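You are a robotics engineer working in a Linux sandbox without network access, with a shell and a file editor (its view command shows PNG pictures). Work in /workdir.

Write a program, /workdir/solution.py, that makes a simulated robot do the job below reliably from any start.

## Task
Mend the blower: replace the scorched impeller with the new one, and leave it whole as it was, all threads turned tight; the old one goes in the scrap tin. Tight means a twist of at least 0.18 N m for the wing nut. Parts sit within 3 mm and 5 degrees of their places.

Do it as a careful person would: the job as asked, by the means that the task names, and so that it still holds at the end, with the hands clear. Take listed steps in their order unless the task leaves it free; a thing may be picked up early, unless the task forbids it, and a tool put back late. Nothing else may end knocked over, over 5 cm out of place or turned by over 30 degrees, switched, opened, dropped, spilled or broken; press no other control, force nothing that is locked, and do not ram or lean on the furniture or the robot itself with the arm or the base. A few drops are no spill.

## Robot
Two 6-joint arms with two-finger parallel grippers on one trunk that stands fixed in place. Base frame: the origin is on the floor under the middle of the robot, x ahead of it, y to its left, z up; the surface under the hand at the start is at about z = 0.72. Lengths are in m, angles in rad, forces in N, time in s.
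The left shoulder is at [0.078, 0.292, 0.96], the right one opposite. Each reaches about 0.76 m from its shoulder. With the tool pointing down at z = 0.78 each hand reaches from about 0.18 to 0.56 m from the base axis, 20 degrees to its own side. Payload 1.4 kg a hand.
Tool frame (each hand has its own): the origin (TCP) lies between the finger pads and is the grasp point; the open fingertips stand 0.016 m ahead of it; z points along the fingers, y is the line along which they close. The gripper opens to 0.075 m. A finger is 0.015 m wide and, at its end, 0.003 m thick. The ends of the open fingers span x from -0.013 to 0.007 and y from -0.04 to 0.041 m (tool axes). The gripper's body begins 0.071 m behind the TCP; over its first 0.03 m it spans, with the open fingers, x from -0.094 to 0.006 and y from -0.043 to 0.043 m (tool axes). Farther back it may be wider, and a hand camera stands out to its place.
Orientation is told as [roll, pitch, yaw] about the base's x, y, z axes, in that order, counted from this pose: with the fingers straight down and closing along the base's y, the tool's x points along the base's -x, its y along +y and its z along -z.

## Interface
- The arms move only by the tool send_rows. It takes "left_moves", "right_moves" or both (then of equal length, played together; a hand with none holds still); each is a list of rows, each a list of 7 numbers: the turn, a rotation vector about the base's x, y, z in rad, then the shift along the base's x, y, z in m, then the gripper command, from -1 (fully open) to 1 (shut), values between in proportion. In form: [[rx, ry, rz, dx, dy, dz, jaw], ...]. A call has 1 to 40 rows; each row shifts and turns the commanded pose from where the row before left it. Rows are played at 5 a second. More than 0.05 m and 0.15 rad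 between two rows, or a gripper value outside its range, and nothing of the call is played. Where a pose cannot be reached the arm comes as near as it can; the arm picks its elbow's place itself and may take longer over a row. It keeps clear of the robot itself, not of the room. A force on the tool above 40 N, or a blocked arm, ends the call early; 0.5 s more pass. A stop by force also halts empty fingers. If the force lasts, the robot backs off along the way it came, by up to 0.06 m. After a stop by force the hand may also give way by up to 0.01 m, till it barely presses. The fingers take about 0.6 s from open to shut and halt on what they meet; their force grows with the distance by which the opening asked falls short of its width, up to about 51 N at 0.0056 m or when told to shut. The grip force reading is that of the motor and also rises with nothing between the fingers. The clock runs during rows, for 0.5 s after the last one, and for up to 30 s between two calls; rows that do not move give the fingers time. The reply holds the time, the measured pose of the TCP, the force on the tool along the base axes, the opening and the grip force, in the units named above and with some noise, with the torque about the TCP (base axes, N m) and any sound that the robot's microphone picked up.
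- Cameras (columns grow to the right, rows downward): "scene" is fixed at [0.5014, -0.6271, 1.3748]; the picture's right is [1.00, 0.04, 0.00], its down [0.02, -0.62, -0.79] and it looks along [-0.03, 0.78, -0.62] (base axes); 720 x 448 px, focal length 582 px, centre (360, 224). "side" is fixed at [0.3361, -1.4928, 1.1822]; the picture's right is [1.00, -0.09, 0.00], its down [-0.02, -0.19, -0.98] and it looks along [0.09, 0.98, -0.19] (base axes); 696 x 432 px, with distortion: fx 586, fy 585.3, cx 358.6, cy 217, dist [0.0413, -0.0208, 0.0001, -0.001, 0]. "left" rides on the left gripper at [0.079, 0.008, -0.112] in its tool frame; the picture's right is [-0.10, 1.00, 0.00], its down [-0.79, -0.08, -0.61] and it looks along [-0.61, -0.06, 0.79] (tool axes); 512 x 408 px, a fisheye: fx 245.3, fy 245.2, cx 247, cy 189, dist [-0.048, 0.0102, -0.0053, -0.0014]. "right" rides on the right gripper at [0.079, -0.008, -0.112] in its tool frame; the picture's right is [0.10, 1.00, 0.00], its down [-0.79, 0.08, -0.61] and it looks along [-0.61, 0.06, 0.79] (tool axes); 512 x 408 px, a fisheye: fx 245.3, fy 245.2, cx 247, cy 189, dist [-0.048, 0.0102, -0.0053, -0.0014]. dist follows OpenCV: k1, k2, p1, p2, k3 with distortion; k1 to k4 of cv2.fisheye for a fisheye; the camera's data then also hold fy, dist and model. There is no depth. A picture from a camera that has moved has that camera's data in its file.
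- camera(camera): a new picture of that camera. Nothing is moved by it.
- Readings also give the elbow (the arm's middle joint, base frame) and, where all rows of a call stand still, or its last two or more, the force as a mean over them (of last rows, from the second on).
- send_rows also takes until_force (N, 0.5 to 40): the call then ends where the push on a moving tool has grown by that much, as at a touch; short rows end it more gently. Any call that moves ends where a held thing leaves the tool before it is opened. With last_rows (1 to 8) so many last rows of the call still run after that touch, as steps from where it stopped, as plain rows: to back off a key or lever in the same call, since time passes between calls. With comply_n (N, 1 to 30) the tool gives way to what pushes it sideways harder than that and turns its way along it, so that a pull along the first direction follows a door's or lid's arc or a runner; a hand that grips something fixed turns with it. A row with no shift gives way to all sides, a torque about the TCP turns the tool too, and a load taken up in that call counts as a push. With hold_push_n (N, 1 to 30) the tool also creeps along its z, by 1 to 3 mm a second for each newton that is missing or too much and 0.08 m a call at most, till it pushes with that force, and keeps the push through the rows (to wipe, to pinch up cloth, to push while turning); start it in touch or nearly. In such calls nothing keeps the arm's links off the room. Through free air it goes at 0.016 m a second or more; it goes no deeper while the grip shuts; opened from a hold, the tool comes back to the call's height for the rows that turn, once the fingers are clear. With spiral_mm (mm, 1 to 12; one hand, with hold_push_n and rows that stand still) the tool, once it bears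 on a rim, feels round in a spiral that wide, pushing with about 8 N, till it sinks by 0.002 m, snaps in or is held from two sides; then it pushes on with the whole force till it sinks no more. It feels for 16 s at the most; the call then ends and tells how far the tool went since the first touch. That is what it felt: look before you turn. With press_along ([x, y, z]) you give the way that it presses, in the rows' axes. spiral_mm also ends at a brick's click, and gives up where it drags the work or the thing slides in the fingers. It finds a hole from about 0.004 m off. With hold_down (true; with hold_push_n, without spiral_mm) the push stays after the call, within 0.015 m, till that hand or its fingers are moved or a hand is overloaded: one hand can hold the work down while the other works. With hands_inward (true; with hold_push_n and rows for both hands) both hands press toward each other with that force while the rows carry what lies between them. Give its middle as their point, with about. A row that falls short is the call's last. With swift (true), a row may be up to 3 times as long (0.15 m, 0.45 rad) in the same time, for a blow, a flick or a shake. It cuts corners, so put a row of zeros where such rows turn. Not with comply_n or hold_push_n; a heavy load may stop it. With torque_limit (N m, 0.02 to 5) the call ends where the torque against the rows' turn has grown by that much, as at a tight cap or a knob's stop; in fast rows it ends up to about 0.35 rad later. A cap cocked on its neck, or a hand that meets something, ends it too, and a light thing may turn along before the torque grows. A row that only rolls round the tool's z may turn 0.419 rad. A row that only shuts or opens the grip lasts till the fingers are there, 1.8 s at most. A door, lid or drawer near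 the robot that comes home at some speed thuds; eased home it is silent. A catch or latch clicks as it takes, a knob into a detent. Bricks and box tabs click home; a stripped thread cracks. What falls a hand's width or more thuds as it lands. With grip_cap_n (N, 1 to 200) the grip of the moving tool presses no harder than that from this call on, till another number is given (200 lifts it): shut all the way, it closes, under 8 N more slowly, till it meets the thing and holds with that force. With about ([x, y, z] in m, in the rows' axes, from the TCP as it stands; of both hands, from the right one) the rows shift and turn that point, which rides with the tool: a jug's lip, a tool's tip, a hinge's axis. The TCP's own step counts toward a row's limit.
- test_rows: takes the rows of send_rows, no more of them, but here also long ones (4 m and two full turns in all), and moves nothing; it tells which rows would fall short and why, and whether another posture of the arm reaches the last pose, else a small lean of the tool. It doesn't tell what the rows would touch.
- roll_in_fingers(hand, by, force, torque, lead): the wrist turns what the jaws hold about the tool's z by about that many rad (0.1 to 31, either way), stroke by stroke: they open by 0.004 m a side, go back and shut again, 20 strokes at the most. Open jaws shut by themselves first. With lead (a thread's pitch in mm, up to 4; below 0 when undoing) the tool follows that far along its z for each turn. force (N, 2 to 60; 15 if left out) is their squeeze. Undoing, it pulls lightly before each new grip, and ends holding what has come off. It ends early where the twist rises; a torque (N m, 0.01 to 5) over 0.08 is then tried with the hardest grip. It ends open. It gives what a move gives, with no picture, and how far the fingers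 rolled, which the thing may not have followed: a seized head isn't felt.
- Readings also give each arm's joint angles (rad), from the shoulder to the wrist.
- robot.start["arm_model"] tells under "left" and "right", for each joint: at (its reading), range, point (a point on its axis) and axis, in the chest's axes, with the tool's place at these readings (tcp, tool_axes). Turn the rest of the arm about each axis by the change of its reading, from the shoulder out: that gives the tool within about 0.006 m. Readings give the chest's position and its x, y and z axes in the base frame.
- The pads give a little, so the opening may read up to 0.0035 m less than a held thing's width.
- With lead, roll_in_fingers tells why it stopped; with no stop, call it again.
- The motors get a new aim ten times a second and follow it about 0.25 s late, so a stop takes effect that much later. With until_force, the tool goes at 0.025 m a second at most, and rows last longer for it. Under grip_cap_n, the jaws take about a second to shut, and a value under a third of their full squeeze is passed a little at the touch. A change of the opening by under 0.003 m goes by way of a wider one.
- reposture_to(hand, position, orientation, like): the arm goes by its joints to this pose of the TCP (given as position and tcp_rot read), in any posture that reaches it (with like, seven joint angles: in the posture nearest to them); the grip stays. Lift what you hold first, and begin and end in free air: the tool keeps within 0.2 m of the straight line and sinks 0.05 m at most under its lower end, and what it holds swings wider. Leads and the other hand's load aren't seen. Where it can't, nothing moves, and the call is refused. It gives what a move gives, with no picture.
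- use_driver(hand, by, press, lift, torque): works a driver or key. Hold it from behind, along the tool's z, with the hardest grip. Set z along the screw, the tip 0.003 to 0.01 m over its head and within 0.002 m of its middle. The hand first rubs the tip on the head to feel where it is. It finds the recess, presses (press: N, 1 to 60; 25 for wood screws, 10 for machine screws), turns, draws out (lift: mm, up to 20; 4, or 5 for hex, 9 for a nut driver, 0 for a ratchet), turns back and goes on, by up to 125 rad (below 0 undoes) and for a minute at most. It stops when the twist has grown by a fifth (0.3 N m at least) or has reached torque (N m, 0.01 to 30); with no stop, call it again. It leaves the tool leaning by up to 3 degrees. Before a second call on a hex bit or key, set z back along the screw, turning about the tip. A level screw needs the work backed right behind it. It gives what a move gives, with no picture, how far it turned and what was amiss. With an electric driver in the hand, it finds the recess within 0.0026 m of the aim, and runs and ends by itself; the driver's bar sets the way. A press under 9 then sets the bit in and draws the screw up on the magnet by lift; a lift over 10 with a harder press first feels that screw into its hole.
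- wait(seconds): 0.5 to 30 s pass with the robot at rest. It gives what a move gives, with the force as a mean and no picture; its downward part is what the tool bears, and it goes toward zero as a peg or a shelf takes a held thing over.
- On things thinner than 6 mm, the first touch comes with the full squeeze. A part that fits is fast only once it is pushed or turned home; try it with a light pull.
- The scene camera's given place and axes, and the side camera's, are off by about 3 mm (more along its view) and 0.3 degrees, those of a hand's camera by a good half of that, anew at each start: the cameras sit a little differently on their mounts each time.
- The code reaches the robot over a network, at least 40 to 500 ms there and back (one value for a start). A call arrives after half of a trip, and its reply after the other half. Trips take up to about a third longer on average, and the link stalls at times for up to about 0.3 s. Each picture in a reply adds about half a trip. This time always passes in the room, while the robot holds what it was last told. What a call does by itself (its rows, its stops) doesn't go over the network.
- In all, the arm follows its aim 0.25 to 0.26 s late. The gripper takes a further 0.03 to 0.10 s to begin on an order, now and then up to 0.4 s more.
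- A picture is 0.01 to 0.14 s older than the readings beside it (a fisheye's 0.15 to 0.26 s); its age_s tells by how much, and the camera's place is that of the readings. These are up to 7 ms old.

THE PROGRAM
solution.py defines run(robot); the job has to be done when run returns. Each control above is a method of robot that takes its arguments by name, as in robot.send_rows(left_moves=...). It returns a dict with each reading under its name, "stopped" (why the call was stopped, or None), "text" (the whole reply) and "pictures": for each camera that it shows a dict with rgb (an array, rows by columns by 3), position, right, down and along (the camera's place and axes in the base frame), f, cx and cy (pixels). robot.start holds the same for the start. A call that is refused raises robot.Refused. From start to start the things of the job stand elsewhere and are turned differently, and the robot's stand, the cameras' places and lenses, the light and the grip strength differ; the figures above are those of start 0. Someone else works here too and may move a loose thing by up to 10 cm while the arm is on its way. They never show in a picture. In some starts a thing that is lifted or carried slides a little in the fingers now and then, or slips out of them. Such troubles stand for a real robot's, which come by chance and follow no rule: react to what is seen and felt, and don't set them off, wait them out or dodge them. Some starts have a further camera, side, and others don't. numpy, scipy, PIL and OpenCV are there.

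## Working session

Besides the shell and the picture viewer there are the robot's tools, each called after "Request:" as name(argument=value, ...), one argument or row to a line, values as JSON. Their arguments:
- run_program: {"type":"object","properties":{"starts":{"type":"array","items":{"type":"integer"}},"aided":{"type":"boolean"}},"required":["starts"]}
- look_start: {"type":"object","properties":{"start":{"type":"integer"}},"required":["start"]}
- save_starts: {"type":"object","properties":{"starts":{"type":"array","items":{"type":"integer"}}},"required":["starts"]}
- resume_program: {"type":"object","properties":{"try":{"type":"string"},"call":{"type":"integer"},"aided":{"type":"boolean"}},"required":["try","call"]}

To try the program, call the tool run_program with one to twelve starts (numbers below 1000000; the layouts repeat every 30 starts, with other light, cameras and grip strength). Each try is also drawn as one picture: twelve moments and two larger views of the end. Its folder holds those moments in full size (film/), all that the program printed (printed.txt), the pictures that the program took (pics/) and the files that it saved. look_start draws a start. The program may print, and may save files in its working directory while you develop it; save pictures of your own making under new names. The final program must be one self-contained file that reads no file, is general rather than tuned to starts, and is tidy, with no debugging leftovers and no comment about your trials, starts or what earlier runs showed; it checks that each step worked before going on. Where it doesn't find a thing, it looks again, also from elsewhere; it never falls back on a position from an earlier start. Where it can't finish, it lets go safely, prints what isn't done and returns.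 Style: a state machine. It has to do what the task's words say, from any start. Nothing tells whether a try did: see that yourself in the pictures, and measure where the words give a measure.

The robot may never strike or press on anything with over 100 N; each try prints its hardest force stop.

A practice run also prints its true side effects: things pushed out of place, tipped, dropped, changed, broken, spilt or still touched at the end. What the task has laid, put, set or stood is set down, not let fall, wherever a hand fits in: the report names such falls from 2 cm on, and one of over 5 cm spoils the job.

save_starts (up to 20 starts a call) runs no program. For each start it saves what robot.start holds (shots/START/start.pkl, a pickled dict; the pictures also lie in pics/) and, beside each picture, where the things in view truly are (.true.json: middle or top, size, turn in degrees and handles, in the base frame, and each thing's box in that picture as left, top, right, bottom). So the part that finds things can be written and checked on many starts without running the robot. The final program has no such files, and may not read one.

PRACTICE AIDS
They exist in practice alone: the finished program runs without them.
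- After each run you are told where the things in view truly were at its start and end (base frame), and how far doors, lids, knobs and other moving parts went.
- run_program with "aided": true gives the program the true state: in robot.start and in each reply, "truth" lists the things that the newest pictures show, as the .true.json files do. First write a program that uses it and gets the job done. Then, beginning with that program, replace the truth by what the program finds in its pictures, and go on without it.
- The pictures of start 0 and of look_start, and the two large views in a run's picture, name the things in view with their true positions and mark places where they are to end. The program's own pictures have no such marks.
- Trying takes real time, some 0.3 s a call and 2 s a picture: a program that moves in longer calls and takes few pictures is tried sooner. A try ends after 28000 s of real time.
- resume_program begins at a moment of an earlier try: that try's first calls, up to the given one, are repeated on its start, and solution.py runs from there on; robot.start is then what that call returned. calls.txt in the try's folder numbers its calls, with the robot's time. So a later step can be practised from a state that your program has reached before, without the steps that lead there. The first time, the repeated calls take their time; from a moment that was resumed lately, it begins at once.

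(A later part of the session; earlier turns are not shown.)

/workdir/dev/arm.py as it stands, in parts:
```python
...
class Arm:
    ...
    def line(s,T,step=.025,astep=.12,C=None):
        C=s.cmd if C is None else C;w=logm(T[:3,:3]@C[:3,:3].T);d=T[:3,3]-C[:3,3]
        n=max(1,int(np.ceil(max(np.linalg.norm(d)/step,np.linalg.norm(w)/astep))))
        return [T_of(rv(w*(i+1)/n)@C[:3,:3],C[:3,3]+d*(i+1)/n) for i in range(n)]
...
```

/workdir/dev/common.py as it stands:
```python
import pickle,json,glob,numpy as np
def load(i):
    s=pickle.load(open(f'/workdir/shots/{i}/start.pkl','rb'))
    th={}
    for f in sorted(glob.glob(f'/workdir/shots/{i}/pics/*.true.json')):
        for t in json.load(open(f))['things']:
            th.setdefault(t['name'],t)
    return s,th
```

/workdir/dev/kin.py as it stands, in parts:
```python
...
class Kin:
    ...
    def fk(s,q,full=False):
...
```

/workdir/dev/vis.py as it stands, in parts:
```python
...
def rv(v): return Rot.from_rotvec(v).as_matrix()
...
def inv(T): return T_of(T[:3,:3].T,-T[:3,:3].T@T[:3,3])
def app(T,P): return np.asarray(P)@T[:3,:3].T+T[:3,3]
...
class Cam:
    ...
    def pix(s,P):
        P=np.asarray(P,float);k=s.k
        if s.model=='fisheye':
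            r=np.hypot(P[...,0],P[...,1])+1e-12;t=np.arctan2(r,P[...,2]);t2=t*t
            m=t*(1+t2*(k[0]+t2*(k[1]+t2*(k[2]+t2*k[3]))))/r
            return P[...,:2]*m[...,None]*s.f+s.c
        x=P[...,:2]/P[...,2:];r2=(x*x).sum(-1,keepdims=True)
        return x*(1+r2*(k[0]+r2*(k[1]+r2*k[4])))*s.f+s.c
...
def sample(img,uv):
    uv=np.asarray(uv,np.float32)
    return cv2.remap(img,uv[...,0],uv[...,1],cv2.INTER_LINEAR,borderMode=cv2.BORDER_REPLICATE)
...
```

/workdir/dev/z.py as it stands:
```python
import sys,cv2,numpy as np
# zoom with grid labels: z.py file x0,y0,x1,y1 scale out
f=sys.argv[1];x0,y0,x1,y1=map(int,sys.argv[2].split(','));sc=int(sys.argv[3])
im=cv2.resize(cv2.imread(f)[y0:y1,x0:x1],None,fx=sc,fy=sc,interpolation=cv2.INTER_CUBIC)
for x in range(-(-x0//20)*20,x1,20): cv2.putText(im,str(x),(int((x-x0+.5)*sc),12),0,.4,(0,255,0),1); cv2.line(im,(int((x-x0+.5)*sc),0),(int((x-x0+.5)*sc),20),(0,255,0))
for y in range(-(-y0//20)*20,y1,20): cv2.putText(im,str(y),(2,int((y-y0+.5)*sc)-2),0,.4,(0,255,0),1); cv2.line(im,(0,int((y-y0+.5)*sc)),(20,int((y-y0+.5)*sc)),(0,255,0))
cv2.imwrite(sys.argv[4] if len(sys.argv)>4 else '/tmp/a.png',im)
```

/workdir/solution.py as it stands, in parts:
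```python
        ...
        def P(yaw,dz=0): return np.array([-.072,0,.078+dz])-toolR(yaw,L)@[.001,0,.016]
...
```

View /workdir/start0/pics/000_scene.png

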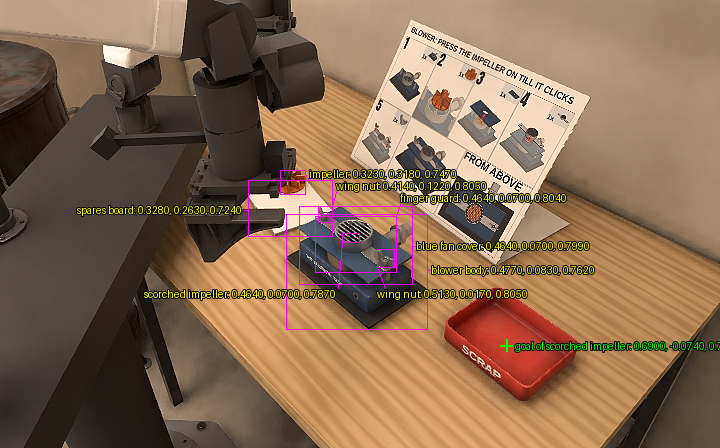

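```bash
cd /workdir; cat dev/an2.py; cat dev/an1.py; cat shots/8/pics/*scene.true.json | head -c 5000; echo; ls runs/008_start0 runs/008_start0/pics; cat dev/geo4.py
```

```text
from arm import *
from scipy.optimize import least_squares
def torques(K,q):
    T,J,A,P=K.fk(q,True)
    ms=[(1.2,(P[1]+P[2])/2,2),(1.0,(P[2]+P[3])/2,3),(.45,(P[3]+P[4])/2,4),(.4,P[5],5),(.9,app(T,[-.035,0,-.1]),6)]
    t=np.zeros(6)
    for m,c,n in ms: t[:n]+=(np.cross(c-P[:n],[0,0,-9.8*m])*A[:n]).sum(1)
    return t
for d in sys.argv[1:]:
  K,B,out=pickle.load(open(d+'/an1.pkl','rb'));out=[o for o in out[1:2]+out[7:] if o['seen']>90]
  for o in out: o['tau']=torques(K,o['q']);o['L']=np.linalg.cholesky(o['H']+np.eye(6)).T
  for mode in range(3):
    sig=np.r_[[.03]*6,np.array([.01,.01,.01,.05,.05,.05])*(1 if mode else 1e-4),[.003]*3,[.0015]*3,[1e-5,1e-5,.01,.001,.001,1e-5]]
    if mode==2: sig[12:15]=.03;sig[18:20]=.03;sig[23]=.003
    def err(x,o):
        x=x*sig;C=K.fk(o['q']+x[:6]+x[6:12]*o['tau'])@mount('left')@exp6(x[12:18]);return log6(inv(o['T'])@inv(C)@B@exp6(x[18:]))
    r=least_squares(lambda x:np.concatenate([x]+[o['L']@err(x,o)/3 for o in out]),np.zeros(24),loss='soft_l1')
    E=[]
    for o in out:
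        X=exp6(err(r.x,o));p=app(inv(o['T'])@inv(mount('left')),np.zeros(3));E.append(np.r_[np.degrees(logm(X[:3,:3])),(app(X,p)-p)*1e3])
    print(mode,(r.x*sig*1e3).round(1),'\n  rms',np.sqrt(np.mean(np.square(E),0)).round(2))
  print(np.array(E).round(1).T)
from arm import *
import time
def collect(d,h='left'):
    start,log=pickle.load(open(d+'/log.pkl','rb'));K=Kin(start,h)
    th={t['name']:t for t in start['truth']};c=th['blue fan cover']['centre'];B=planar(c[0],c[1],.72,np.radians(th['blue fan cover']['yaw']))
    out=[]
    for name,k,r,cmd in log:
        if name!='camera': last=r;continue
        cam=Cam(r['pictures'][h]);t=time.process_time();free=free_mask(cam,mount(h),last[h+'_width'])
        T,H,good,seen=track(cam,free,inv(cam.T)@B,BODY+COVER+TOP)
        out.append(dict(cam=cam,T=T,H=H,good=good,seen=seen,read=rpose(last,h),q=K.ik(rpose(last,h),rq(last,h)),free=free,dt=time.process_time()-t))
    return K,B,out
if __name__=='__main__':
  for d in sys.argv[1:]:
    K,B,out=collect(d);pickle.dump((K,B,out),open(d+'/an1.pkl','wb'))
    for o in out:
        M=inv(o['read'])@o['cam'].T;X=B@inv(o['T'])@inv(M);S=np.linalg.inv(o['H'])
        dq=K.ik(X,o['q'])-o['q']
        print(int(o['good']),o['seen'],'M',(M[:3,3]*1e3).round(1),'rot',np.degrees(logm(X[:3,:3]@o['read'][:3,:3].T)).round(2),'pos',((X-o['read'])[:3,3]*1e3).round(1),'dq',(dq*1e3).round(0),'q',o['q'].round(2),round(o['dt'],1))
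{"time_s": 0.0, "things": [{"name": "blower body", "centre": [0.354, 0.069, 0.762], "size": [0.21, 0.162, 0.084], "yaw": -52.0, "tilt": 0, "foot_top_z": [0.72, 0.804], "box": [308, 182, 394, 273]}, {"name": "blue fan cover", "centre": [0.339, 0.057, 0.799], "size": [0.17, 0.088, 0.018], "yaw": -52.0, "tilt": 0, "foot_top_z": [0.79, 0.808], "box": [316, 182, 365, 238]}, {"name": "finger guard", "centre": [0.339, 0.057, 0.804], "size": [0.168, 0.058, 0.021], "yaw": -52.0, "tilt": 0, "foot_top_z": [0.794, 0.815], "box": [325, 182, 356, 236]}, {"name": "impeller", "centre": [0.27, 0.284, 0.747], "size": [0.064, 0.064, 0.039], "yaw": 74.0, "tilt": 0, "foot_top_z": [0.728, 0.767], "box": [366, 158, 393, 181]}, {"name": "wing nut", "centre": [0.294, 0.114, 0.805], "size": [0.034, 0.014, 0.018], "yaw": -52.0, "tilt": 0, "foot_top_z": [0.796, 0.814], "box": [338, 174, 345, 188]}, {"name": "wing nut", "centre": [0.383, 0.001, 0.805], "size": [0.034, 0.014, 0.018], "yaw": -52.0, "tilt": 0, "foot_top_z": [0.796, 0.814], "box": [337, 217, 345, 233]}, {"name": "scorched impeller", "centre": [0.339, 0.057, 0.787], "size": [0.064, 0.064, 0.039], "yaw": -52.0, "tilt": 0, "foot_top_z": [0.767, 0.806], "box": [332, 201, 344, 207]}, {"name": "scrap tin", "top": [0.657, -0.036, 0.724], "size": [0.144, 0.114], "yaw": -68.0}, {"name": "spares board", "centre": [0.258, 0.308, 0.724], "size": [0.16, 0.12, 0.008], "yaw": -62.0, "tilt": 0, "foot_top_z": [0.72, 0.728], "box": [351, 149, 408, 190]}, {"name": "leaflet", "centre": [0.602, 0.366, 0.853], "size": [0.42, 0.193, 0.265], "yaw": -37.0, "tilt": 0, "foot_top_z": [0.72, 0.985], "box": [446, 52, 670, 286]}, {"name": "scrap tin", "centre": [0.657, -0.036, 0.737], "size": [0.15, 0.12, 0.035], "yaw": -68.0, "tilt": 0, "foot_top_z": [0.72, 0.755],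 "box": [418, 291, 506, 391]}]}
runs/008_start0:
calls.txt
film
film.png
log.pkl
out.txt
pics
printed.txt
solution.py

runs/008_start0/pics:
000_left.json
000_left.png
000_right.json
000_right.png
000_scene.json
000_scene.png
000_side.json
000_side.png
004_left.json
004_left.png
006_left.json
006_left.png
009_left.json
009_left.png
014_left.json
014_left.png
018_left.json
018_left.png
028_left.json
028_left.png
037_left.json
037_left.png
046_left.json
046_left.png
055_left.json
055_left.png
064_left.json
064_left.png
073_left.json
073_left.png
082_left.json
082_left.png
090_left.json
090_left.png
099_left.json
099_left.png
108_left.json
108_left.png
116_left.json
116_left.png
124_left.json
124_left.png
132_left.json
132_left.png
140_left.json
140_left.png
148_left.json
148_left.png
156_left.json
156_left.png
164_left.json
164_left.png
172_left.json
172_left.png
180_left.json
180_left.png
188_left.json
188_left.png
195_left.json
195_left.png
202_left.json
202_left.png
from arm import *
names=['bhx','bhy','bz1','khx','khy','kz1','cz1','bias0','bias1','bias2']
p0=np.array([.105,.062,.006,.085,.045,.042,.074,0,0,0]);sig=np.array([.001,.001,.003,.003,.003,.005,float(sys.argv[1]),1,1,1])
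def model(p):
    return [Box(0,0,0,p[2],p[0],p[1],'dark',.0061),Box(0,0,p[2],p[5],p[3],p[4],'blue',.0061),Box(0,0,.07,p[6],.085,.044,'blue',.0061)]+BODY[2:]+TOP
for d in '36':
  V=[]
  K,B,out=pickle.load(open(f'../runs/006_start{d}/an1.pkl','rb'))
  for o in out[6:]:
        if o['seen']>100:
            o['F']=feats(o['cam'].rgb);o['T']=track(o['cam'],o['free'],inv(o['cam'].T)@B,model(p0))[0];V.append(o)
  p=p0.copy()
  for w in(4,3,2,2,2):
    Hs=np.diag(1/sig**2);gs=-(p-p0)/sig**2;allr={}
    for o in V:
        cam,T=o['cam'],o['T'];sh=model(p);A=[];R=[];W=[]
        for s,P,D,O,ok in edge_points(cam,T,sh):
            uv,n=normals(cam,T,P,D,O);off,st=search(o['F'][s.tag],o['free'],uv,n,w);ok=ok&(st>10);i=sh.index(s);U=(P-s.c)/s.h;off=off-p[7+i]
            J=np.einsum('ni,nij->nj',n,jac(cam,T,P)[1]);Jp=[]
            for j,d in enumerate(np.eye(len(p))*1e-5):
                s2=model(p+d)[i];Jp.append(((cam.pix(app(T,s2.c+U*s2.h))-uv)*n).sum(1)/1e-5+(j==7+i))
            A.append(np.c_[J,np.array(Jp).T][ok]);R.append(off[ok]);allr.setdefault(i,[]).extend(off[ok])
        A=np.vstack(A);R=np.concatenate(R);W=np.clip(1-(R/(w*.6))**2,0,1)**2
        H=A.T@(A*W[:,None]);g=A.T@(W*R);Hi=np.linalg.inv(H[:6,:6]+np.eye(6)*100)
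        Hs+=H[6:,6:]-H[6:,:6]@Hi@H[:6,6:];gs+=g[6:]-H[6:,:6]@Hi@g[:6];o['s']=(Hi,g[:6],H[:6,6:])
    dp=np.linalg.solve(Hs,gs);p+=dp
    for o in V: Hi,g,Hp=o['s'];o['T']=o['T']@exp6(Hi@(g-Hp@dp))
  print(dict(zip(names,(p*1e3).round(1).tolist())),[np.mean(np.minimum(np.abs(r),1)).round(3) for i,r in allr.items()])
```

```bash
cd /workdir/runs; for d in 005_start0 005_start6 006_start3 006_start6 008_start0; do echo $d; stat -c '%w | %y %n' $d/solution.py $d/log.pkl $d/film.png $d/out.txt $d/pics/000_left.png $(ls $d/pics/*png | sed -n '6p;$p') 2>/dev/null| sed 's/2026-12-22//g; s/\.[0-9]* +0000//g'; tail -1 $d/calls.txt; done; head -30 008_start0/calls.txt; cat 008_start0/out.txt | head -60
```

```text
005_start0
 08:08:23 |  08:08:23 005_start0/solution.py
 08:09:14 |  08:09:14 005_start0/log.pkl
 08:09:20 | 1970-01-01 00:00:00 005_start0/film.png
 08:08:24 | 1970-01-01 00:00:00 005_start0/pics/000_left.png
 08:08:32 | 1970-01-01 00:00:00 005_start0/pics/006_left.png
 08:09:13 | 1970-01-01 00:00:00 005_start0/pics/033_left.png
23 60.3 s camera
005_start6
 08:08:25 |  08:08:25 005_start6/solution.py
 08:08:37 |  08:08:37 005_start6/log.pkl
 08:08:43 | 1970-01-01 00:00:00 005_start6/film.png
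 08:08:25 | 1970-01-01 00:00:00 005_start6/pics/000_left.png
 08:08:34 | 1970-01-01 00:00:00 005_start6/pics/006_left.png
 08:08:37 | 1970-01-01 00:00:00 005_start6/pics/009_left.png
7 13.3 s camera
006_start3
 08:10:20 |  08:10:20 006_start3/solution.py
 08:13:41 |  08:13:41 006_start3/log.pkl
 08:13:53 | 1970-01-01 00:00:00 006_start3/film.png
 08:10:21 |  08:13:41 006_start3/out.txt
 08:10:20 | 1970-01-01 00:00:00 006_start3/pics/000_left.png
 08:10:28 | 1970-01-01 00:00:00 006_start3/pics/006_left.png
 08:13:41 | 1970-01-01 00:00:00 006_start3/pics/132_left.png
106 196.0 s camera
006_start6
 08:10:20 |  08:10:20 006_start6/solution.py
 08:13:31 |  08:13:31 006_start6/log.pkl
 08:13:44 | 1970-01-01 00:00:00 006_start6/film.png
 08:10:21 |  08:13:31 006_start6/out.txt
 08:10:21 | 1970-01-01 00:00:00 006_start6/pics/000_left.png
 08:10:28 | 1970-01-01 00:00:00 006_start6/pics/006_left.png
 08:13:31 | 1970-01-01 00:00:00 006_start6/pics/133_left.png
107 203.4 s camera
008_start0
 08:28:46 |  08:28:46 008_start0/solution.py
 08:37:39 |  08:37:39 008_start0/log.pkl
 08:37:58 | 1970-01-01 00:00:00 008_start0/film.png
 08:28:47 |  08:37:39 008_start0/out.txt
 08:28:47 | 1970-01-01 00:00:00 008_start0/pics/000_left.png
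 08:28:59 | 1970-01-01 00:00:00 008_start0/pics/006_left.png
 08:37:39 | 1970-01-01 00:00:00 008_start0/pics/202_left.png
167 431.1 s camera
1 2.5 s send_rows
2 5.3 s send_rows
3 5.6 s camera
4 9.1 s send_rows
5 9.4 s camera
6 16.1 s send_rows
7 16.4 s camera
8 20.7 s send_rows
9 22.7 s send_rows
10 25.0 s send_rows
11 25.3 s camera
12 28.2 s send_rows
13 32.0 s send_rows
14 32.3 s camera
15 34.0 s send_rows
16 35.2 s send_rows
17 36.8 s send_rows
18 42.4 s send_rows
19 45.2 s send_rows
20 51.0 s send_rows
21 51.2 s camera
22 52.8 s send_rows
23 54.0 s send_rows
24 55.1 s send_rows
25 60.8 s send_rows
26 63.3 s send_rows
27 69.2 s send_rows
28 69.5 s camera
29 71.0 s send_rows
30 72.2 s send_rows
look 3 160 211 tool in B [-81.    1.6 138.9] [-2.3 -0.4  1.3]
look 5 101 180 tool in B [-73.1   2.3 118.7] [ -0.7 -17.8 -69.5]
look 7 119 151 tool in B [-69.2   0.6 127.2] [ -0.3 -18.2 110. ]
 t 25.0 p [0.4155, 0.1219, 0.8182] c-m [-2.8 -1.1 -6.4] dq [ 6. 19. -3.  0.  3.  6.] F [-0.2, 0.4, 1.6] M [0.04, 0.03, -0.06] w 0.046 g 0.0
look 11 99 144 tool in B [-78.1   2.   93.5] [  0.4 -17.5  -1. ]
[-0.     -0.     -0.0066]
grip t 28.2 p [0.413, 0.1203, 0.8169] c-m [-0.3  0.5 -5.1] dq [ 4. 16. -4. -3. 11.  4.] F [-1.8, 1.3, 1.9] M [-0.08, 0.03, -0.05] w 0.0133 g 28.3
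turn t 32.0 p [0.4131, 0.113, 0.817] c-m [-0.1  2.  -6.3] dq [ 2. 19. -4. -0. 14.  7.] F [-3.1, 1.7, 0.6] M [0.0, 0.1, -0.06] w 0.0133 g 28.5
look 14 140 173 tool in B [-68.7  -4.1  93.9] [ -0.6 -15.8 109.6]
   T wing nut [-72.  -1.  85.] 63.0 0 [0.796, 0.814]
   T wing nut [72. -0. 85.] -47.0 0 [0.796, 0.814]
pull t 34.0 p [0.4126, 0.1135, 0.8174] c-m [0.2 1.3 1.3] dq [  3.   5. -13.  19.  14.   6.] F [-1.6, 1.9, -2.4] M [-0.08, 0.04, -0.03] w 0.0133 g 28.3
rise 0.40000000000006697
back t 42.4 p [0.4218, 0.1241, 0.8172] c-m [-0.1 -1.9 -4.1] dq [  4.  18. -13.   5.  -0.   2.] F [-4.3, 1.4, 0.5] M [0.01, -0.04, -0.01] w 0.0463 g 0.0
grip t 45.2 p [0.42, 0.1241, 0.817] c-m [ 1.7 -1.9 -3.9] dq [ 2. 15. -9. -6. -0.  2.] F [-3.8, 2.3, 0.7] M [-0.04, -0.07, 0.02] w 0.0133 g 30.1
turn t 51.0 p [0.4126, 0.1111, 0.818] c-m [ 0.4  3.9 -6.8] dq [-1. 18.  2. -5. 18.  9.] F [-5.0, 1.3, 1.2] M [0.0, 0.08, -0.05] w 0.0133 g 30.4
   T wing nut [-72.  -1.  86.] -118.0 0 [0.797, 0.815]
   T wing nut [72. -0. 85.] -47.0 0 [0.796, 0.814]
pull t 52.8 p [0.4121, 0.1114, 0.8185] c-m [0.7 3.4 0.7] dq [  1.   5. -10.  17.  20.   8.] F [-2.3, 1.2, -1.1] M [-0.09, 0.04, -0.05] w 0.0133 g 30.6
rise 0.500000000000056
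back t 60.8 p [0.4213, 0.1229, 0.8172] c-m [ 0.4 -0.7 -3.6] dq [  0.  16. -11.   5.  -2.  -5.] F [-4.3, 2.0, 0.2] M [-0.02, -0.06, 0.06] w 0.0463 g 0.1
grip t 63.3 p [0.4203, 0.1238, 0.8162] c-m [ 1.4 -1.6 -2.6] dq [  1.   8.  -2. -10.  -3.  -1.] F [-2.1, 0.3, 0.8] M [0.04, -0.07, 0.02] w 0.0133 g 29.9
turn t 69.2 p [0.4123, 0.111, 0.8165] c-m [ 0.6  4.  -4.8] dq [-2. 16. -4.  4. 16. 10.] F [-4.1, 2.9, 1.6] M [-0.06, 0.15, -0.1] w 0.0133 g 30.2
   T wing nut [-72.  -1.  86.] 60.0 0 [0.797, 0.815]
   T wing nut [72. -0. 85.] -47.0 0 [0.796, 0.814]
pull t 71.0 p [0.412, 0.112, 0.8169] c-m [0.7 2.8 2.8] dq [  0.   3. -17.  27.  16.   5.] F [-3.0, 2.2, -2.6] M [-0.11, -0.04, -0.02] w 0.0133 g 30.7
rise 0.39999999999995595
back t 79.0 p [0.4215, 0.1228, 0.8176] c-m [ 0.2 -0.6 -3.5] dq [ 1. 14. -8.  2. -0. -1.] F [-4.6, 1.9, -0.2] M [0.05, -0.09, 0.04] w 0.0465 g 0.1
grip t 81.6 p [0.4201, 0.1241, 0.8171] c-m [ 1.6 -1.9 -3. ] dq [  3.  10.  -4. -10.   1.   1.] F [-3.1, 1.6, 0.8] M [0.03, -0.03, 0.02] w 0.0133 g 29.8
turn t 87.4 p [0.4125, 0.1114, 0.8175] c-m [ 0.4  3.5 -5.3] dq [-0. 14.  1. -3. 18.  7.] F [-4.9, 1.7, 1.7] M [-0.04, -0.07, -0.1] w 0.0133 g 30.2
look 35 138 174 tool in B [-68.   -6.1  94.4] [ -0.4 -15.6 109.4]
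   T wing nut [-72.  -1.  87.] -121.0 0 [0.798, 0.816]
   T wing nut [72. -0. 85.] -47.0 0 [0.796, 0.814]
pull t 89.4 p [0.4116, 0.1116, 0.818] c-m [1.1 3.1 2.2] dq [-0.  0. -9. 16. 18.  5.] F [-1.2, 1.6, -2.8] M [-0.06, 0.09, -0.05] w 0.0133 g 30.1
rise 0.49999999999994493
back t 97.4 p [0.4215, 0.1232, 0.8169] c-m [ 0.2 -1.  -2.3] dq [ 2. 11. -8.  3. -0.  2.] F [-4.8, 2.6, -0.3] M [-0.03, -0.02, 0.06] w 0.0463 g 0.2
grip t 100.4 p [0.4199, 0.1241, 0.8172] c-m [ 1.8 -1.9 -2.6] dq [ 2. 10. -6. -8. -1.  2.] F [-4.4, 0.8, 0.1] M [-0.05, -0.1, 0.04] w 0.0133 g 30.4
turn t 106.2 p [0.4126, 0.1112, 0.8179] c-m [ 0.3  3.7 -5.2] dq [ 0. 16. -2.  2. 20. 11.] F [-0.9, -0.1, 1.5] M [-0.07, -0.01, -0.07] w 0.0131 g 29.3
   T wing nut [-72.  -1.  87.] 55.0 0 [0.798, 0.816]
   T wing nut [72. -0. 85.] -47.0 0 [0.796, 0.814]
pull t 108.0 p [0.4117, 0.1114, 0.8183] c-m [1.  3.3 2.4] dq [ -1.   3. -14.  23.  18.   7.] F [-1.9, 0.7, -2.1] M [-0.11, -0.02, -0.02] w 0.0131 g 29.3
rise 0.40000000000006697
back t 116.1 p [0.4222, 0.123, 0.8187] c-m [-0.6 -0.8 -3.6] dq [ 2. 14. -9.  4. -1.  2.] F [-0.9, -0.3, -0.1] M [0.02, -0.02, 0.05] w 0.0463 g 0.0
grip t 118.7 p [0.4199, 0.1234, 0.818] c-m [ 1.7 -1.2 -2.9] dq [  1.   8.  -0. -13.  -1.   2.] F [-0.2, 0.9, 1.4] M [0.0, 0.0, -0.03] w 0.0131 g 30.1
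turn t 124.5 p [0.4131, 0.1116, 0.8188] c-m [-0.2  3.3 -5.6] dq [ 0. 13.  4. -4. 17. 12.] F [0.2, 0.1, 1.2] M [-0.02, -0.04, -0.04] w 0.013 g 29.6
   T wing nut [-72.  -1.  88.] -129.0 0 [0.799, 0.817]
   T wing nut [72. -0. 85.] -47.0 0 [0.796, 0.814]
pull t 126.3 p [0.4122, 0.1118, 0.819] c-m [0.5 2.9 2.2] dq [  0.   1. -10.  20.  16.   9.] F [-0.9, 1.4, -2.1] M [-0.02, -0.08, -0.03] w 0.013 g 29.4
rise 0.19999999999997797
back t 134.3 p [0.4213, 0.123, 0.8188] c-m [ 0.3 -0.9 -3.2] dq [  1.  15. -11.   5.  -2.   1.] F [-2.2, 0.0, 0.6] M [0.01, -0.01, 0.02] w 0.0459 g 0.0
grip t 137.1 p [0.42, 0.1236, 0.819] c-m [ 1.6 -1.5 -3.4] dq [ 1. 12. -5. -7. -1. -1.] F [-2.1, 0.6, 0.0] M [-0.02, -0.04, 0.02] w 0.013 g 30.7
turn t 142.8 p [0.4132, 0.1127, 0.8197] c-m [-0.3  2.2 -6. ] dq [ 2. 18. -2.  0. 15. 11.] F [-2.7, 2.0, 1.3] M [-0.05, -0.01, -0.09] w 0.0124 g 28.1
look 56 142 174 tool in B [-68.4  -5.3  96.5] [ -0.6 -15.8 109.4]
   T wing nut [-72.  -1.  88.] 41.0 0 [0.799, 0.817]
   T wing nut [72. -0. 85.] -47.0 0 [0.796, 0.814]
pull t 144.9 p [0.4125, 0.1125, 0.8204] c-m [0.2 2.2 1.3] dq [  2.   4. -11.  19.  15.   8.] F [-2.7, 1.5, -1.7] M [-0.07, -0.04, -0.08] w 0.0124 g 28.1
rise 0.7000000000000339
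back t 152.9 p [0.4214, 0.1229, 0.8187] c-m [ 0.2 -0.8 -2.6] dq [  1.  14. -12.   8.  -0.  -4.] F [-6.2, 2.5, 0.2] M [-0.02, -0.03, 0.06] w 0.0456 g 0.1
grip t 155.7 p [0.4201, 0.1236, 0.8192] c-m [ 1.5 -1.5 -3.1] dq [  2.  10.  -2. -10.   1.   0.] F [-2.0, -0.6, 1.8] M [0.12, 0.04, -0.02] w 0.0121 g 25.8
turn t 161.6 p [0.4126, 0.1116, 0.8199] c-m [ 0.3  3.3 -5.7] dq [-1. 17. -3.  2. 16. 12.] F [-2.0, 0.4, 1.5] M [-0.03, 0.07, -0.06] w 0.012 g 29.7
```

View /workdir/runs/008_start0/pics/018_left.png

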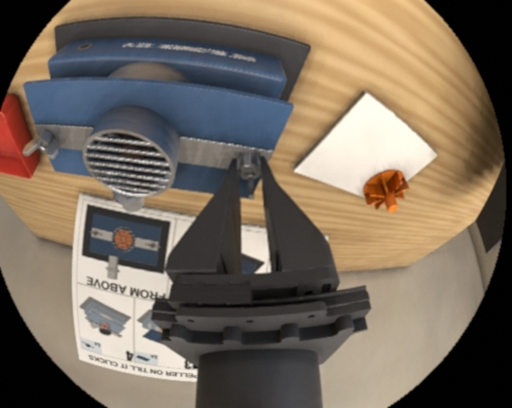

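```bash
cd /workdir/dev; cat > top.py <<'E'
from common import *
from vis import *
ims=[]
X,Y=np.meshgrid(np.arange(.95,.05,-.003),np.arange(.7,-.55,-.003),indexing='ij')
for i in range(30):
    s,th=load(i);im=np.zeros(X.shape+(3,),np.uint8)
    for n in('scene','right','left'):
        c=Cam(s['pictures'][n]);P=app(inv(c.T),np.dstack([X,Y,0*X+.72]));uv=c.pix(P);h,w=c.rgb.shape[:2]
        v=sample(c.rgb,uv);ok=(uv[...,0]>0)&(uv[...,0]<w)&(uv[...,1]>0)&(uv[...,1]<h)&(P[...,2]>0)
        if n!='scene': ok&=im.sum(2)==0;ok&=uv[...,1]<170
        im[ok]=v[ok]
    im=im[...,::-1].copy()
    px=lambda p:(int((.7-p[1])/.003),int((.95-p[0])/.003))
    for n,t in th.items():
        if 'centre' not in t: continue
        R=rv([0,0,np.radians(t['yaw'])]);c=np.array(t['centre'])
        cv2.polylines(im,[np.array([px(c+R@(np.array(t['size'])/2*k)) for k in([1,1,0],[1,-1,0],[-1,-1,0],[-1,1,0])])],True,(0,255,0))
    cv2.circle(im,px([.06,.3]),int(.5/.003),(255,0,255));cv2.circle(im,px([.06,.3]),int(.2/.003),(255,0,255))
    for x in(.2,.3): cv2.line(im,px([x,.7]),px([x,-.55]),(255,255,0))
    cv2.putText(im,str(i),(5,20),0,.7,(0,255,255),2);ims.append(im)
for k in range(2): cv2.imwrite(f'/tmp/top{k}.png',np.vstack([np.hstack(ims[k*15+r*4:k*15+r*4+4]) if r<3 else np.hstack(ims[k*15+12:k*15+15]+[ims[0]*0]) for r in range(4)]))
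E
python3 top.py
```

```text
Traceback (most recent call last):
  File "/workdir/dev/top.py", line 16, in <module>
    R=rv([0,0,np.radians(t['yaw'])]);c=np.array(t['centre'])
                         ~^^^^^^^
KeyError: 'yaw'
```

View /tmp/top0.png

```text
The path /tmp/top0.png does not exist. Please provide a valid path.
```

View /tmp/top1.png

```text
The path /tmp/top1.png does not exist. Please provide a valid path.
```

```bash
cd /workdir/dev; sed -i "s/np.radians(t\['yaw'\])/np.radians(t.get('yaw',0))/" top.py; python3 top.py
```

```text
Traceback (most recent call last):
  File "/workdir/dev/top.py", line 17, in <module>
    cv2.polylines(im,[np.array([px(c+R@(np.array(t['size'])/2*k)) for k in([1,1,0],[1,-1,0],[-1,-1,0],[-1,1,0])])],True,(0,255,0))
                                                 ~^^^^^^^^
KeyError: 'size'
```

View /tmp/top0.png

```text
The path /tmp/top0.png does not exist. Please provide a valid path.
```

View /tmp/top1.png

```text
The path /tmp/top1.png does not exist. Please provide a valid path.
```

```bash
cd /workdir/dev; sed -i "s/if 'centre' not in t: continue/if 'centre' not in t or len(t.get('size',[]))<3: continue/" top.py; python3 top.py; ls /tmp/top*.png
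```

```text
/tmp/top0.png
/tmp/top1.png
```

View /tmp/top0.png

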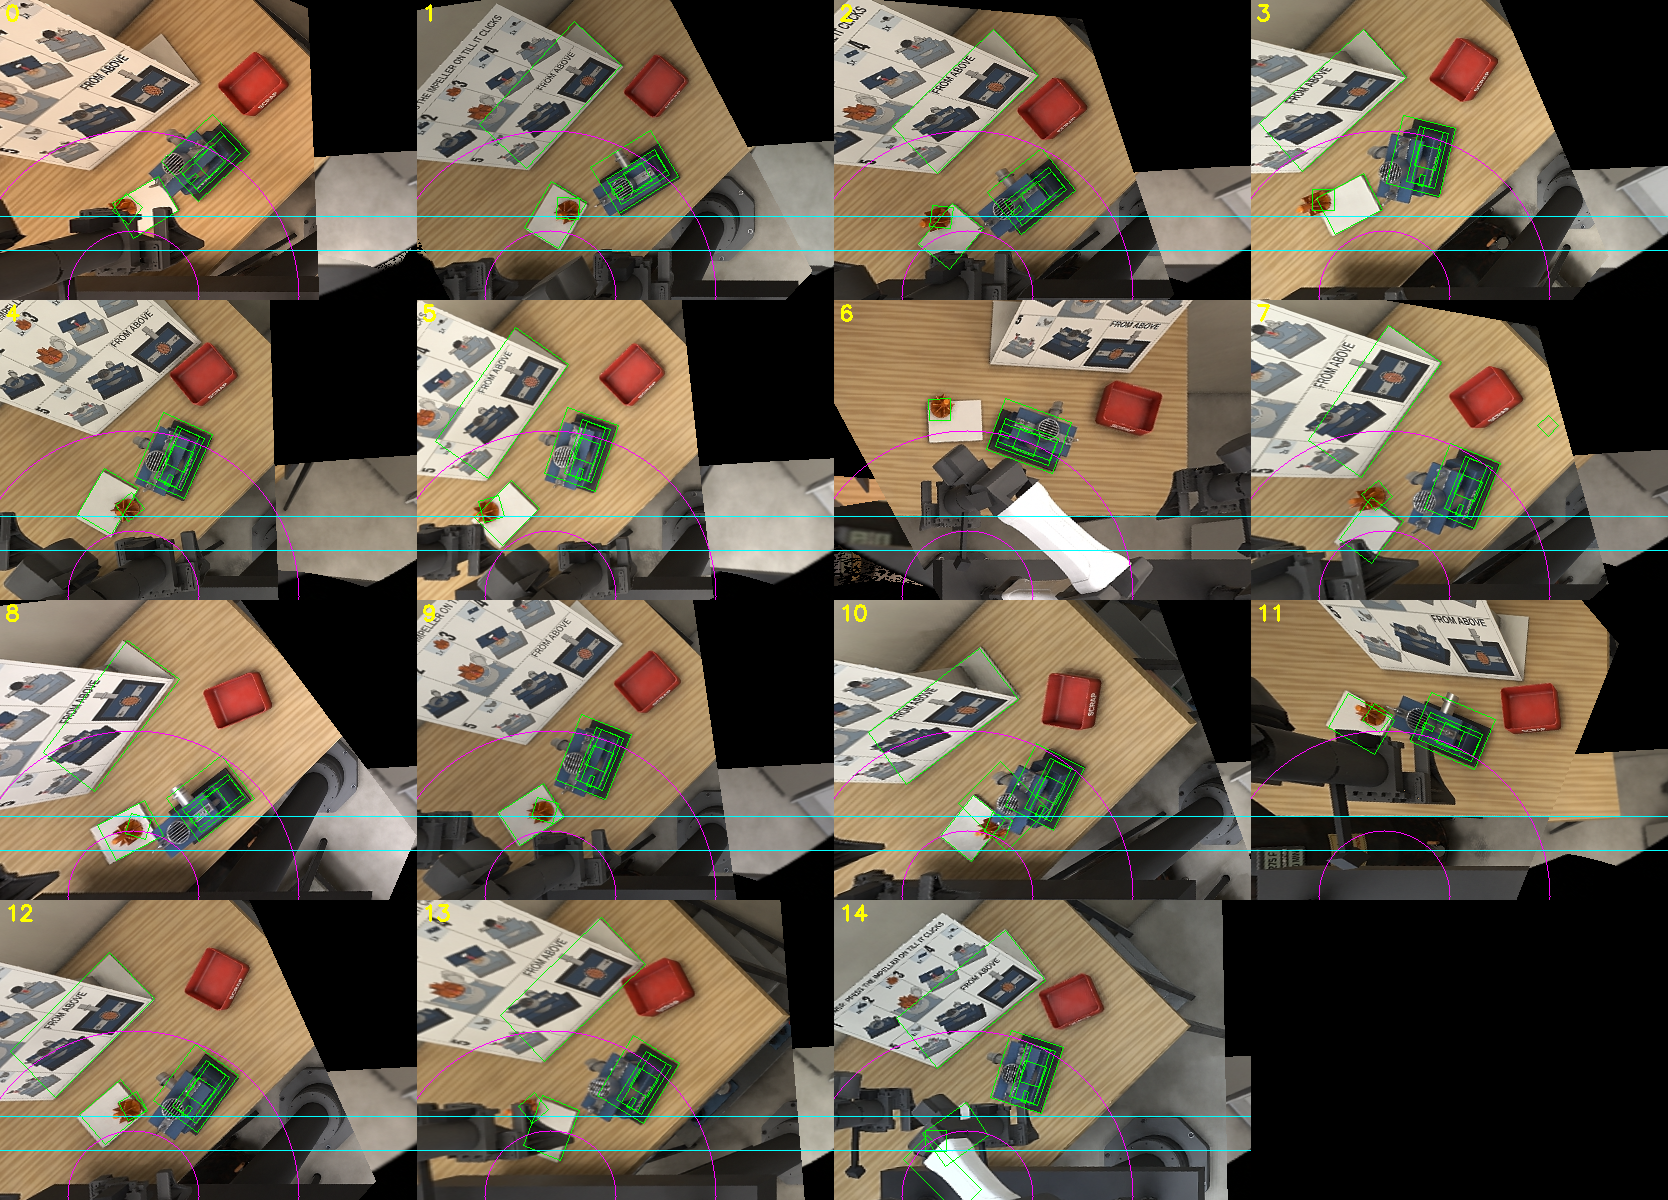

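View /tmp/top1.png

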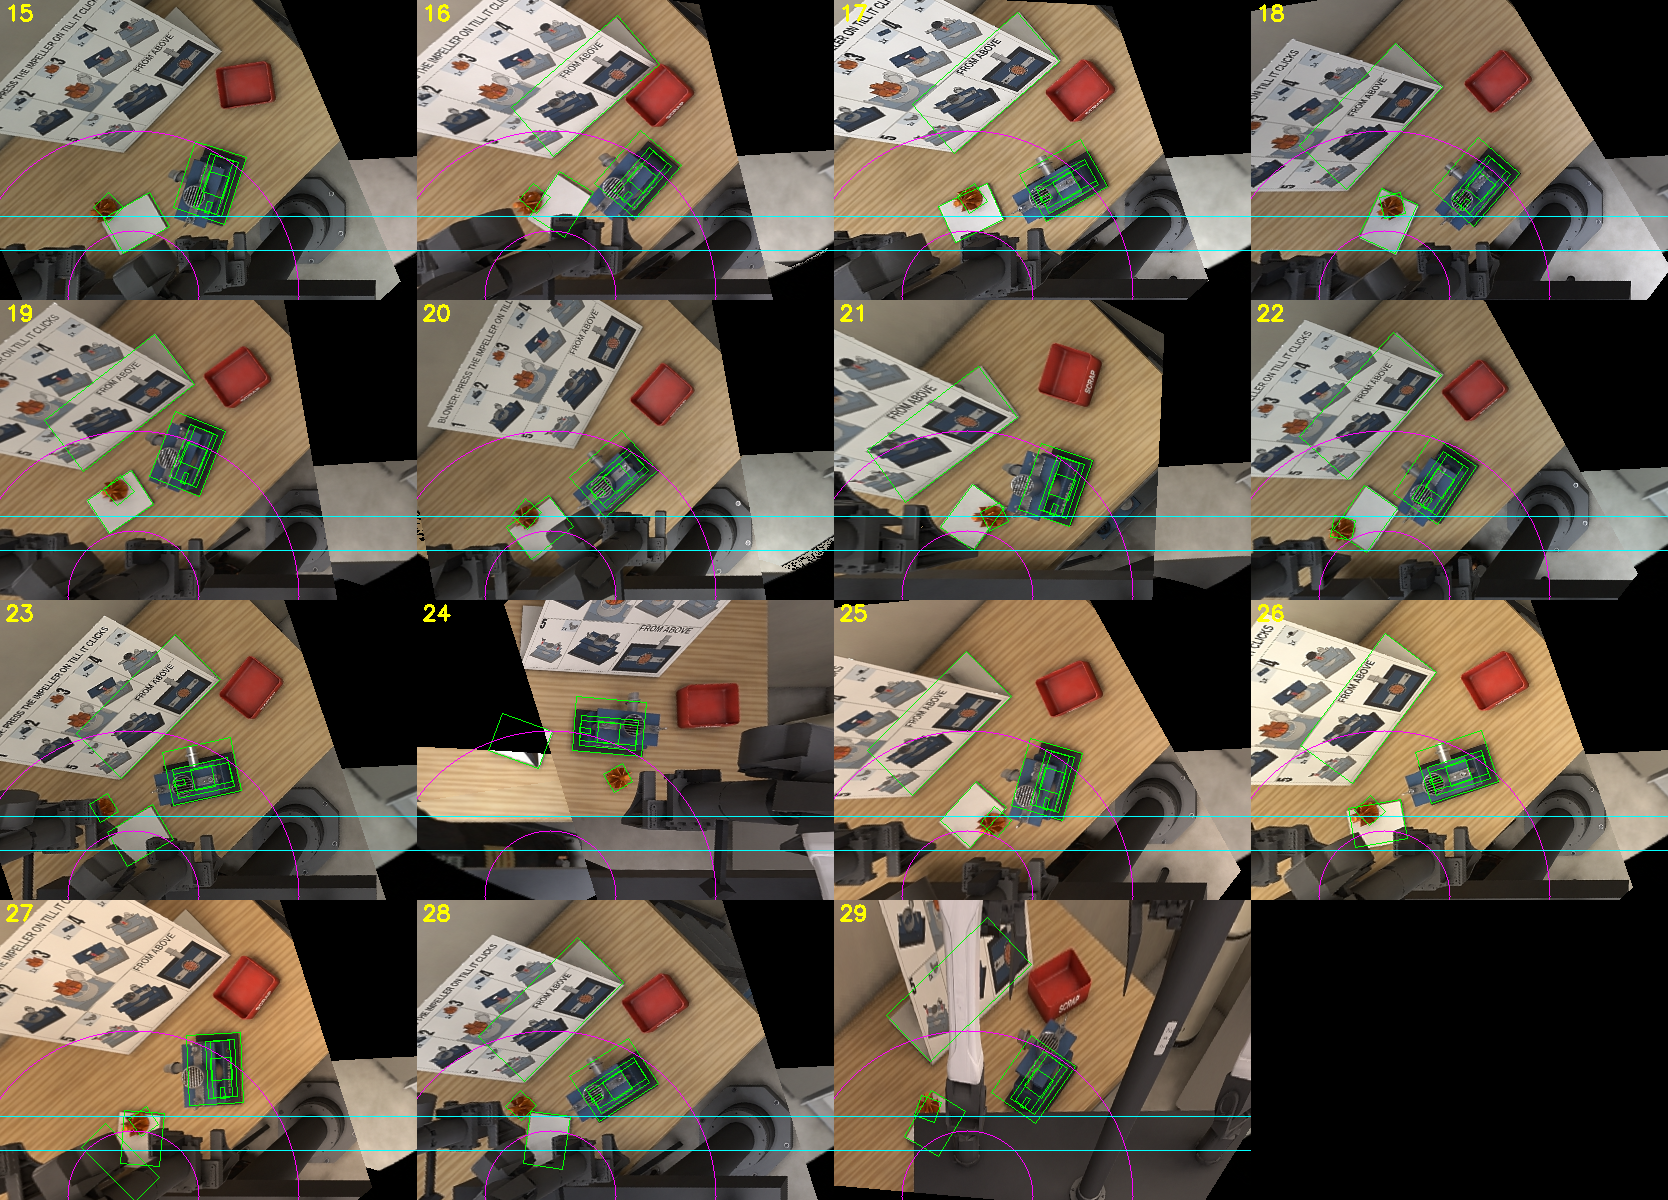

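```bash
cd /workdir/dev; python3 -c "
from common import *
from arm import *
s,th=load(0)
for h in('left','right'):
    K=Kin(s,h);print(K.lim.T);T,J,A,P=K.fk(np.array([0,0,np.pi/2,np.pi/2,np.pi/2,0]),True);print(T,A,P,sep='\n')
print(s.keys());print(s['text'][:300])
import pickle
st,log=pickle.load(open('../runs/008_start0/log.pkl','rb'));print(log[16][2].keys());print(log[16][2]['text'])
"
```

```text
[[-2.5831 -1.5359  0.0349 -1.5359  0.0349 -2.0595]
 [ 3.0194  2.0595  3.0543  1.5359  3.1067  2.0595]]
[[-1.      0.0003  0.      0.2808]
 [ 0.0003  1.     -0.0001  0.3001]
 [-0.     -0.0001 -1.      1.0437]
 [ 0.      0.      0.      1.    ]]
[[ 0.      0.     -1.    ]
 [ 0.0002  1.      0.    ]
 [ 0.0002  1.      0.    ]
 [ 0.0002  1.      0.    ]
 [ 1.     -0.0002 -0.    ]
 [-0.      0.      1.    ]]
[[0.0599 0.3001 0.9191]
 [0.0799 0.3    0.96  ]
 [0.0798 0.3    1.224 ]
 [0.3249 0.3    1.284 ]
 [0.3644 0.3    1.21  ]
 [0.3249 0.3    1.1747]]
[[-2.5831 -1.5359  0.0349 -1.5359  0.0349 -2.0595]
 [ 3.0194  2.0595  3.0543  1.5359  3.1067  2.0595]]
[[-1.      0.0003  0.0001  0.2807]
 [ 0.0003  1.      0.0001 -0.2999]
 [-0.0001  0.0001 -1.      1.0438]
 [ 0.      0.      0.      1.    ]]
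[[ 0.      0.      1.    ]
 [ 0.0003  1.      0.    ]
 [ 0.0003  1.     -0.    ]
 [ 0.0003  1.     -0.    ]
 [-1.      0.0003 -0.0001]
 [ 0.0001  0.0001 -1.    ]]
[[ 0.0597 -0.2999  0.9191]
 [ 0.0797 -0.2999  0.96  ]
 [ 0.0798 -0.2999  1.224 ]
 [ 0.3248 -0.2999  1.2841]
 [ 0.3643 -0.3     1.21  ]
 [ 0.3247 -0.3     1.1748]]
dict_keys(['stopped', 'text', 'time_s', 'left_position', 'left_tcp_rot', 'left_contact_force', 'left_moment', 'left_width', 'left_grip_force', 'left_joint angles', 'left_elbow', 'right_position', 'right_tcp_rot', 'right_contact_force', 'right_moment', 'right_width', 'right_grip_force', 'right_joint angles', 'right_elbow', 'chest position', 'chest axes', 'pictures', 'arm_model'])
time_s: 0.0
left_position: [0.279, 0.1826, 1.0232]
left_tcp_rot: [-0.003, 0.0, -0.003]
left_contact_force: [0.5, -0.3, -0.3]
left_moment: [-0.02, 0.0, 0.03]
left_width: 0.0749
left_grip_force: 0.2
left_joint angles: [0.419, 0.07, 0.0, 1.581, 1.487, 1.569, 0.415]
left_elbow: [0.0933, 0.2833, 1.2234]

dict_keys(['stopped', 'text', 'time_s', 'left_position', 'left_tcp_rot', 'left_contact_force', 'left_mean force', 'left_moment', 'left_width', 'left_grip_force', 'left_joint angles', 'left_elbow', 'right_position', 'right_tcp_rot', 'right_contact_force', 'right_mean force', 'right_moment', 'right_width', 'right_grip_force', 'right_joint angles', 'right_elbow', "left joints allow a turn about the tool's z of", 'chest position', 'chest axes', 'truth', 'pictures'])
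time_s: 36.8
left_position: [0.4137, 0.1136, 0.8171]
left_tcp_rot: [-0.024, -0.319, 1.091]
left_contact_force: [-2.8, 0.6, 1.2]
left_mean force: [-2.85, 1.51, 0.87]
left_moment: [-0.06, 0.02, 0.06]
left_width: 0.0463
left_grip_force: 0.0
left_joint angles: [0.511, 0.604, 0.0, 1.677, 0.845, 1.892, 1.595]
left_elbow: [0.2069, 0.2168, 1.1773]
right_position: [0.222, -0.3013, 0.9794]
right_tcp_rot: [-0.005, -0.003, -0.002]
right_contact_force: [1.3, -0.2, 0.5]
right_mean force: [1.06, 0.21, 0.21]
right_moment: [-0.04, 0.0, -0.01]
right_width: 0.0749
right_grip_force: 0.1
right_joint angles: [-0.003, -0.257, 0.0, 2.049, 1.344, 1.576, -0.002]
right_elbow: [0.0164, -0.301, 1.2168]
left joints allow a turn about the tool's z of: [3.84, -0.349]
chest position: [-0.0002, 0.0001, 0.96]
chest axes: [[1.0, 0.0, 0.0], [0.0, 1.0, 0.0], [0.0, 0.0, 1.0]]
```

```bash
cd /workdir; python3 dev/z.py runs/008_start0/pics/014_left.png 190,100,330,230 7 /tmp/a.png; python3 dev/z.py runs/008_start0/pics/009_left.png 150,60,400,260 4 /tmp/b.png; python3 - <<'E'
import cv2,numpy as np
a=cv2.imread('/tmp/a.png');b=cv2.imread('/tmp/b.png');h=min(a.shape[0],b.shape[0]);cv2.imwrite('/tmp/c.png',np.hstack([a[:h],b[:h]]))
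E
```

```text
(no output)
```

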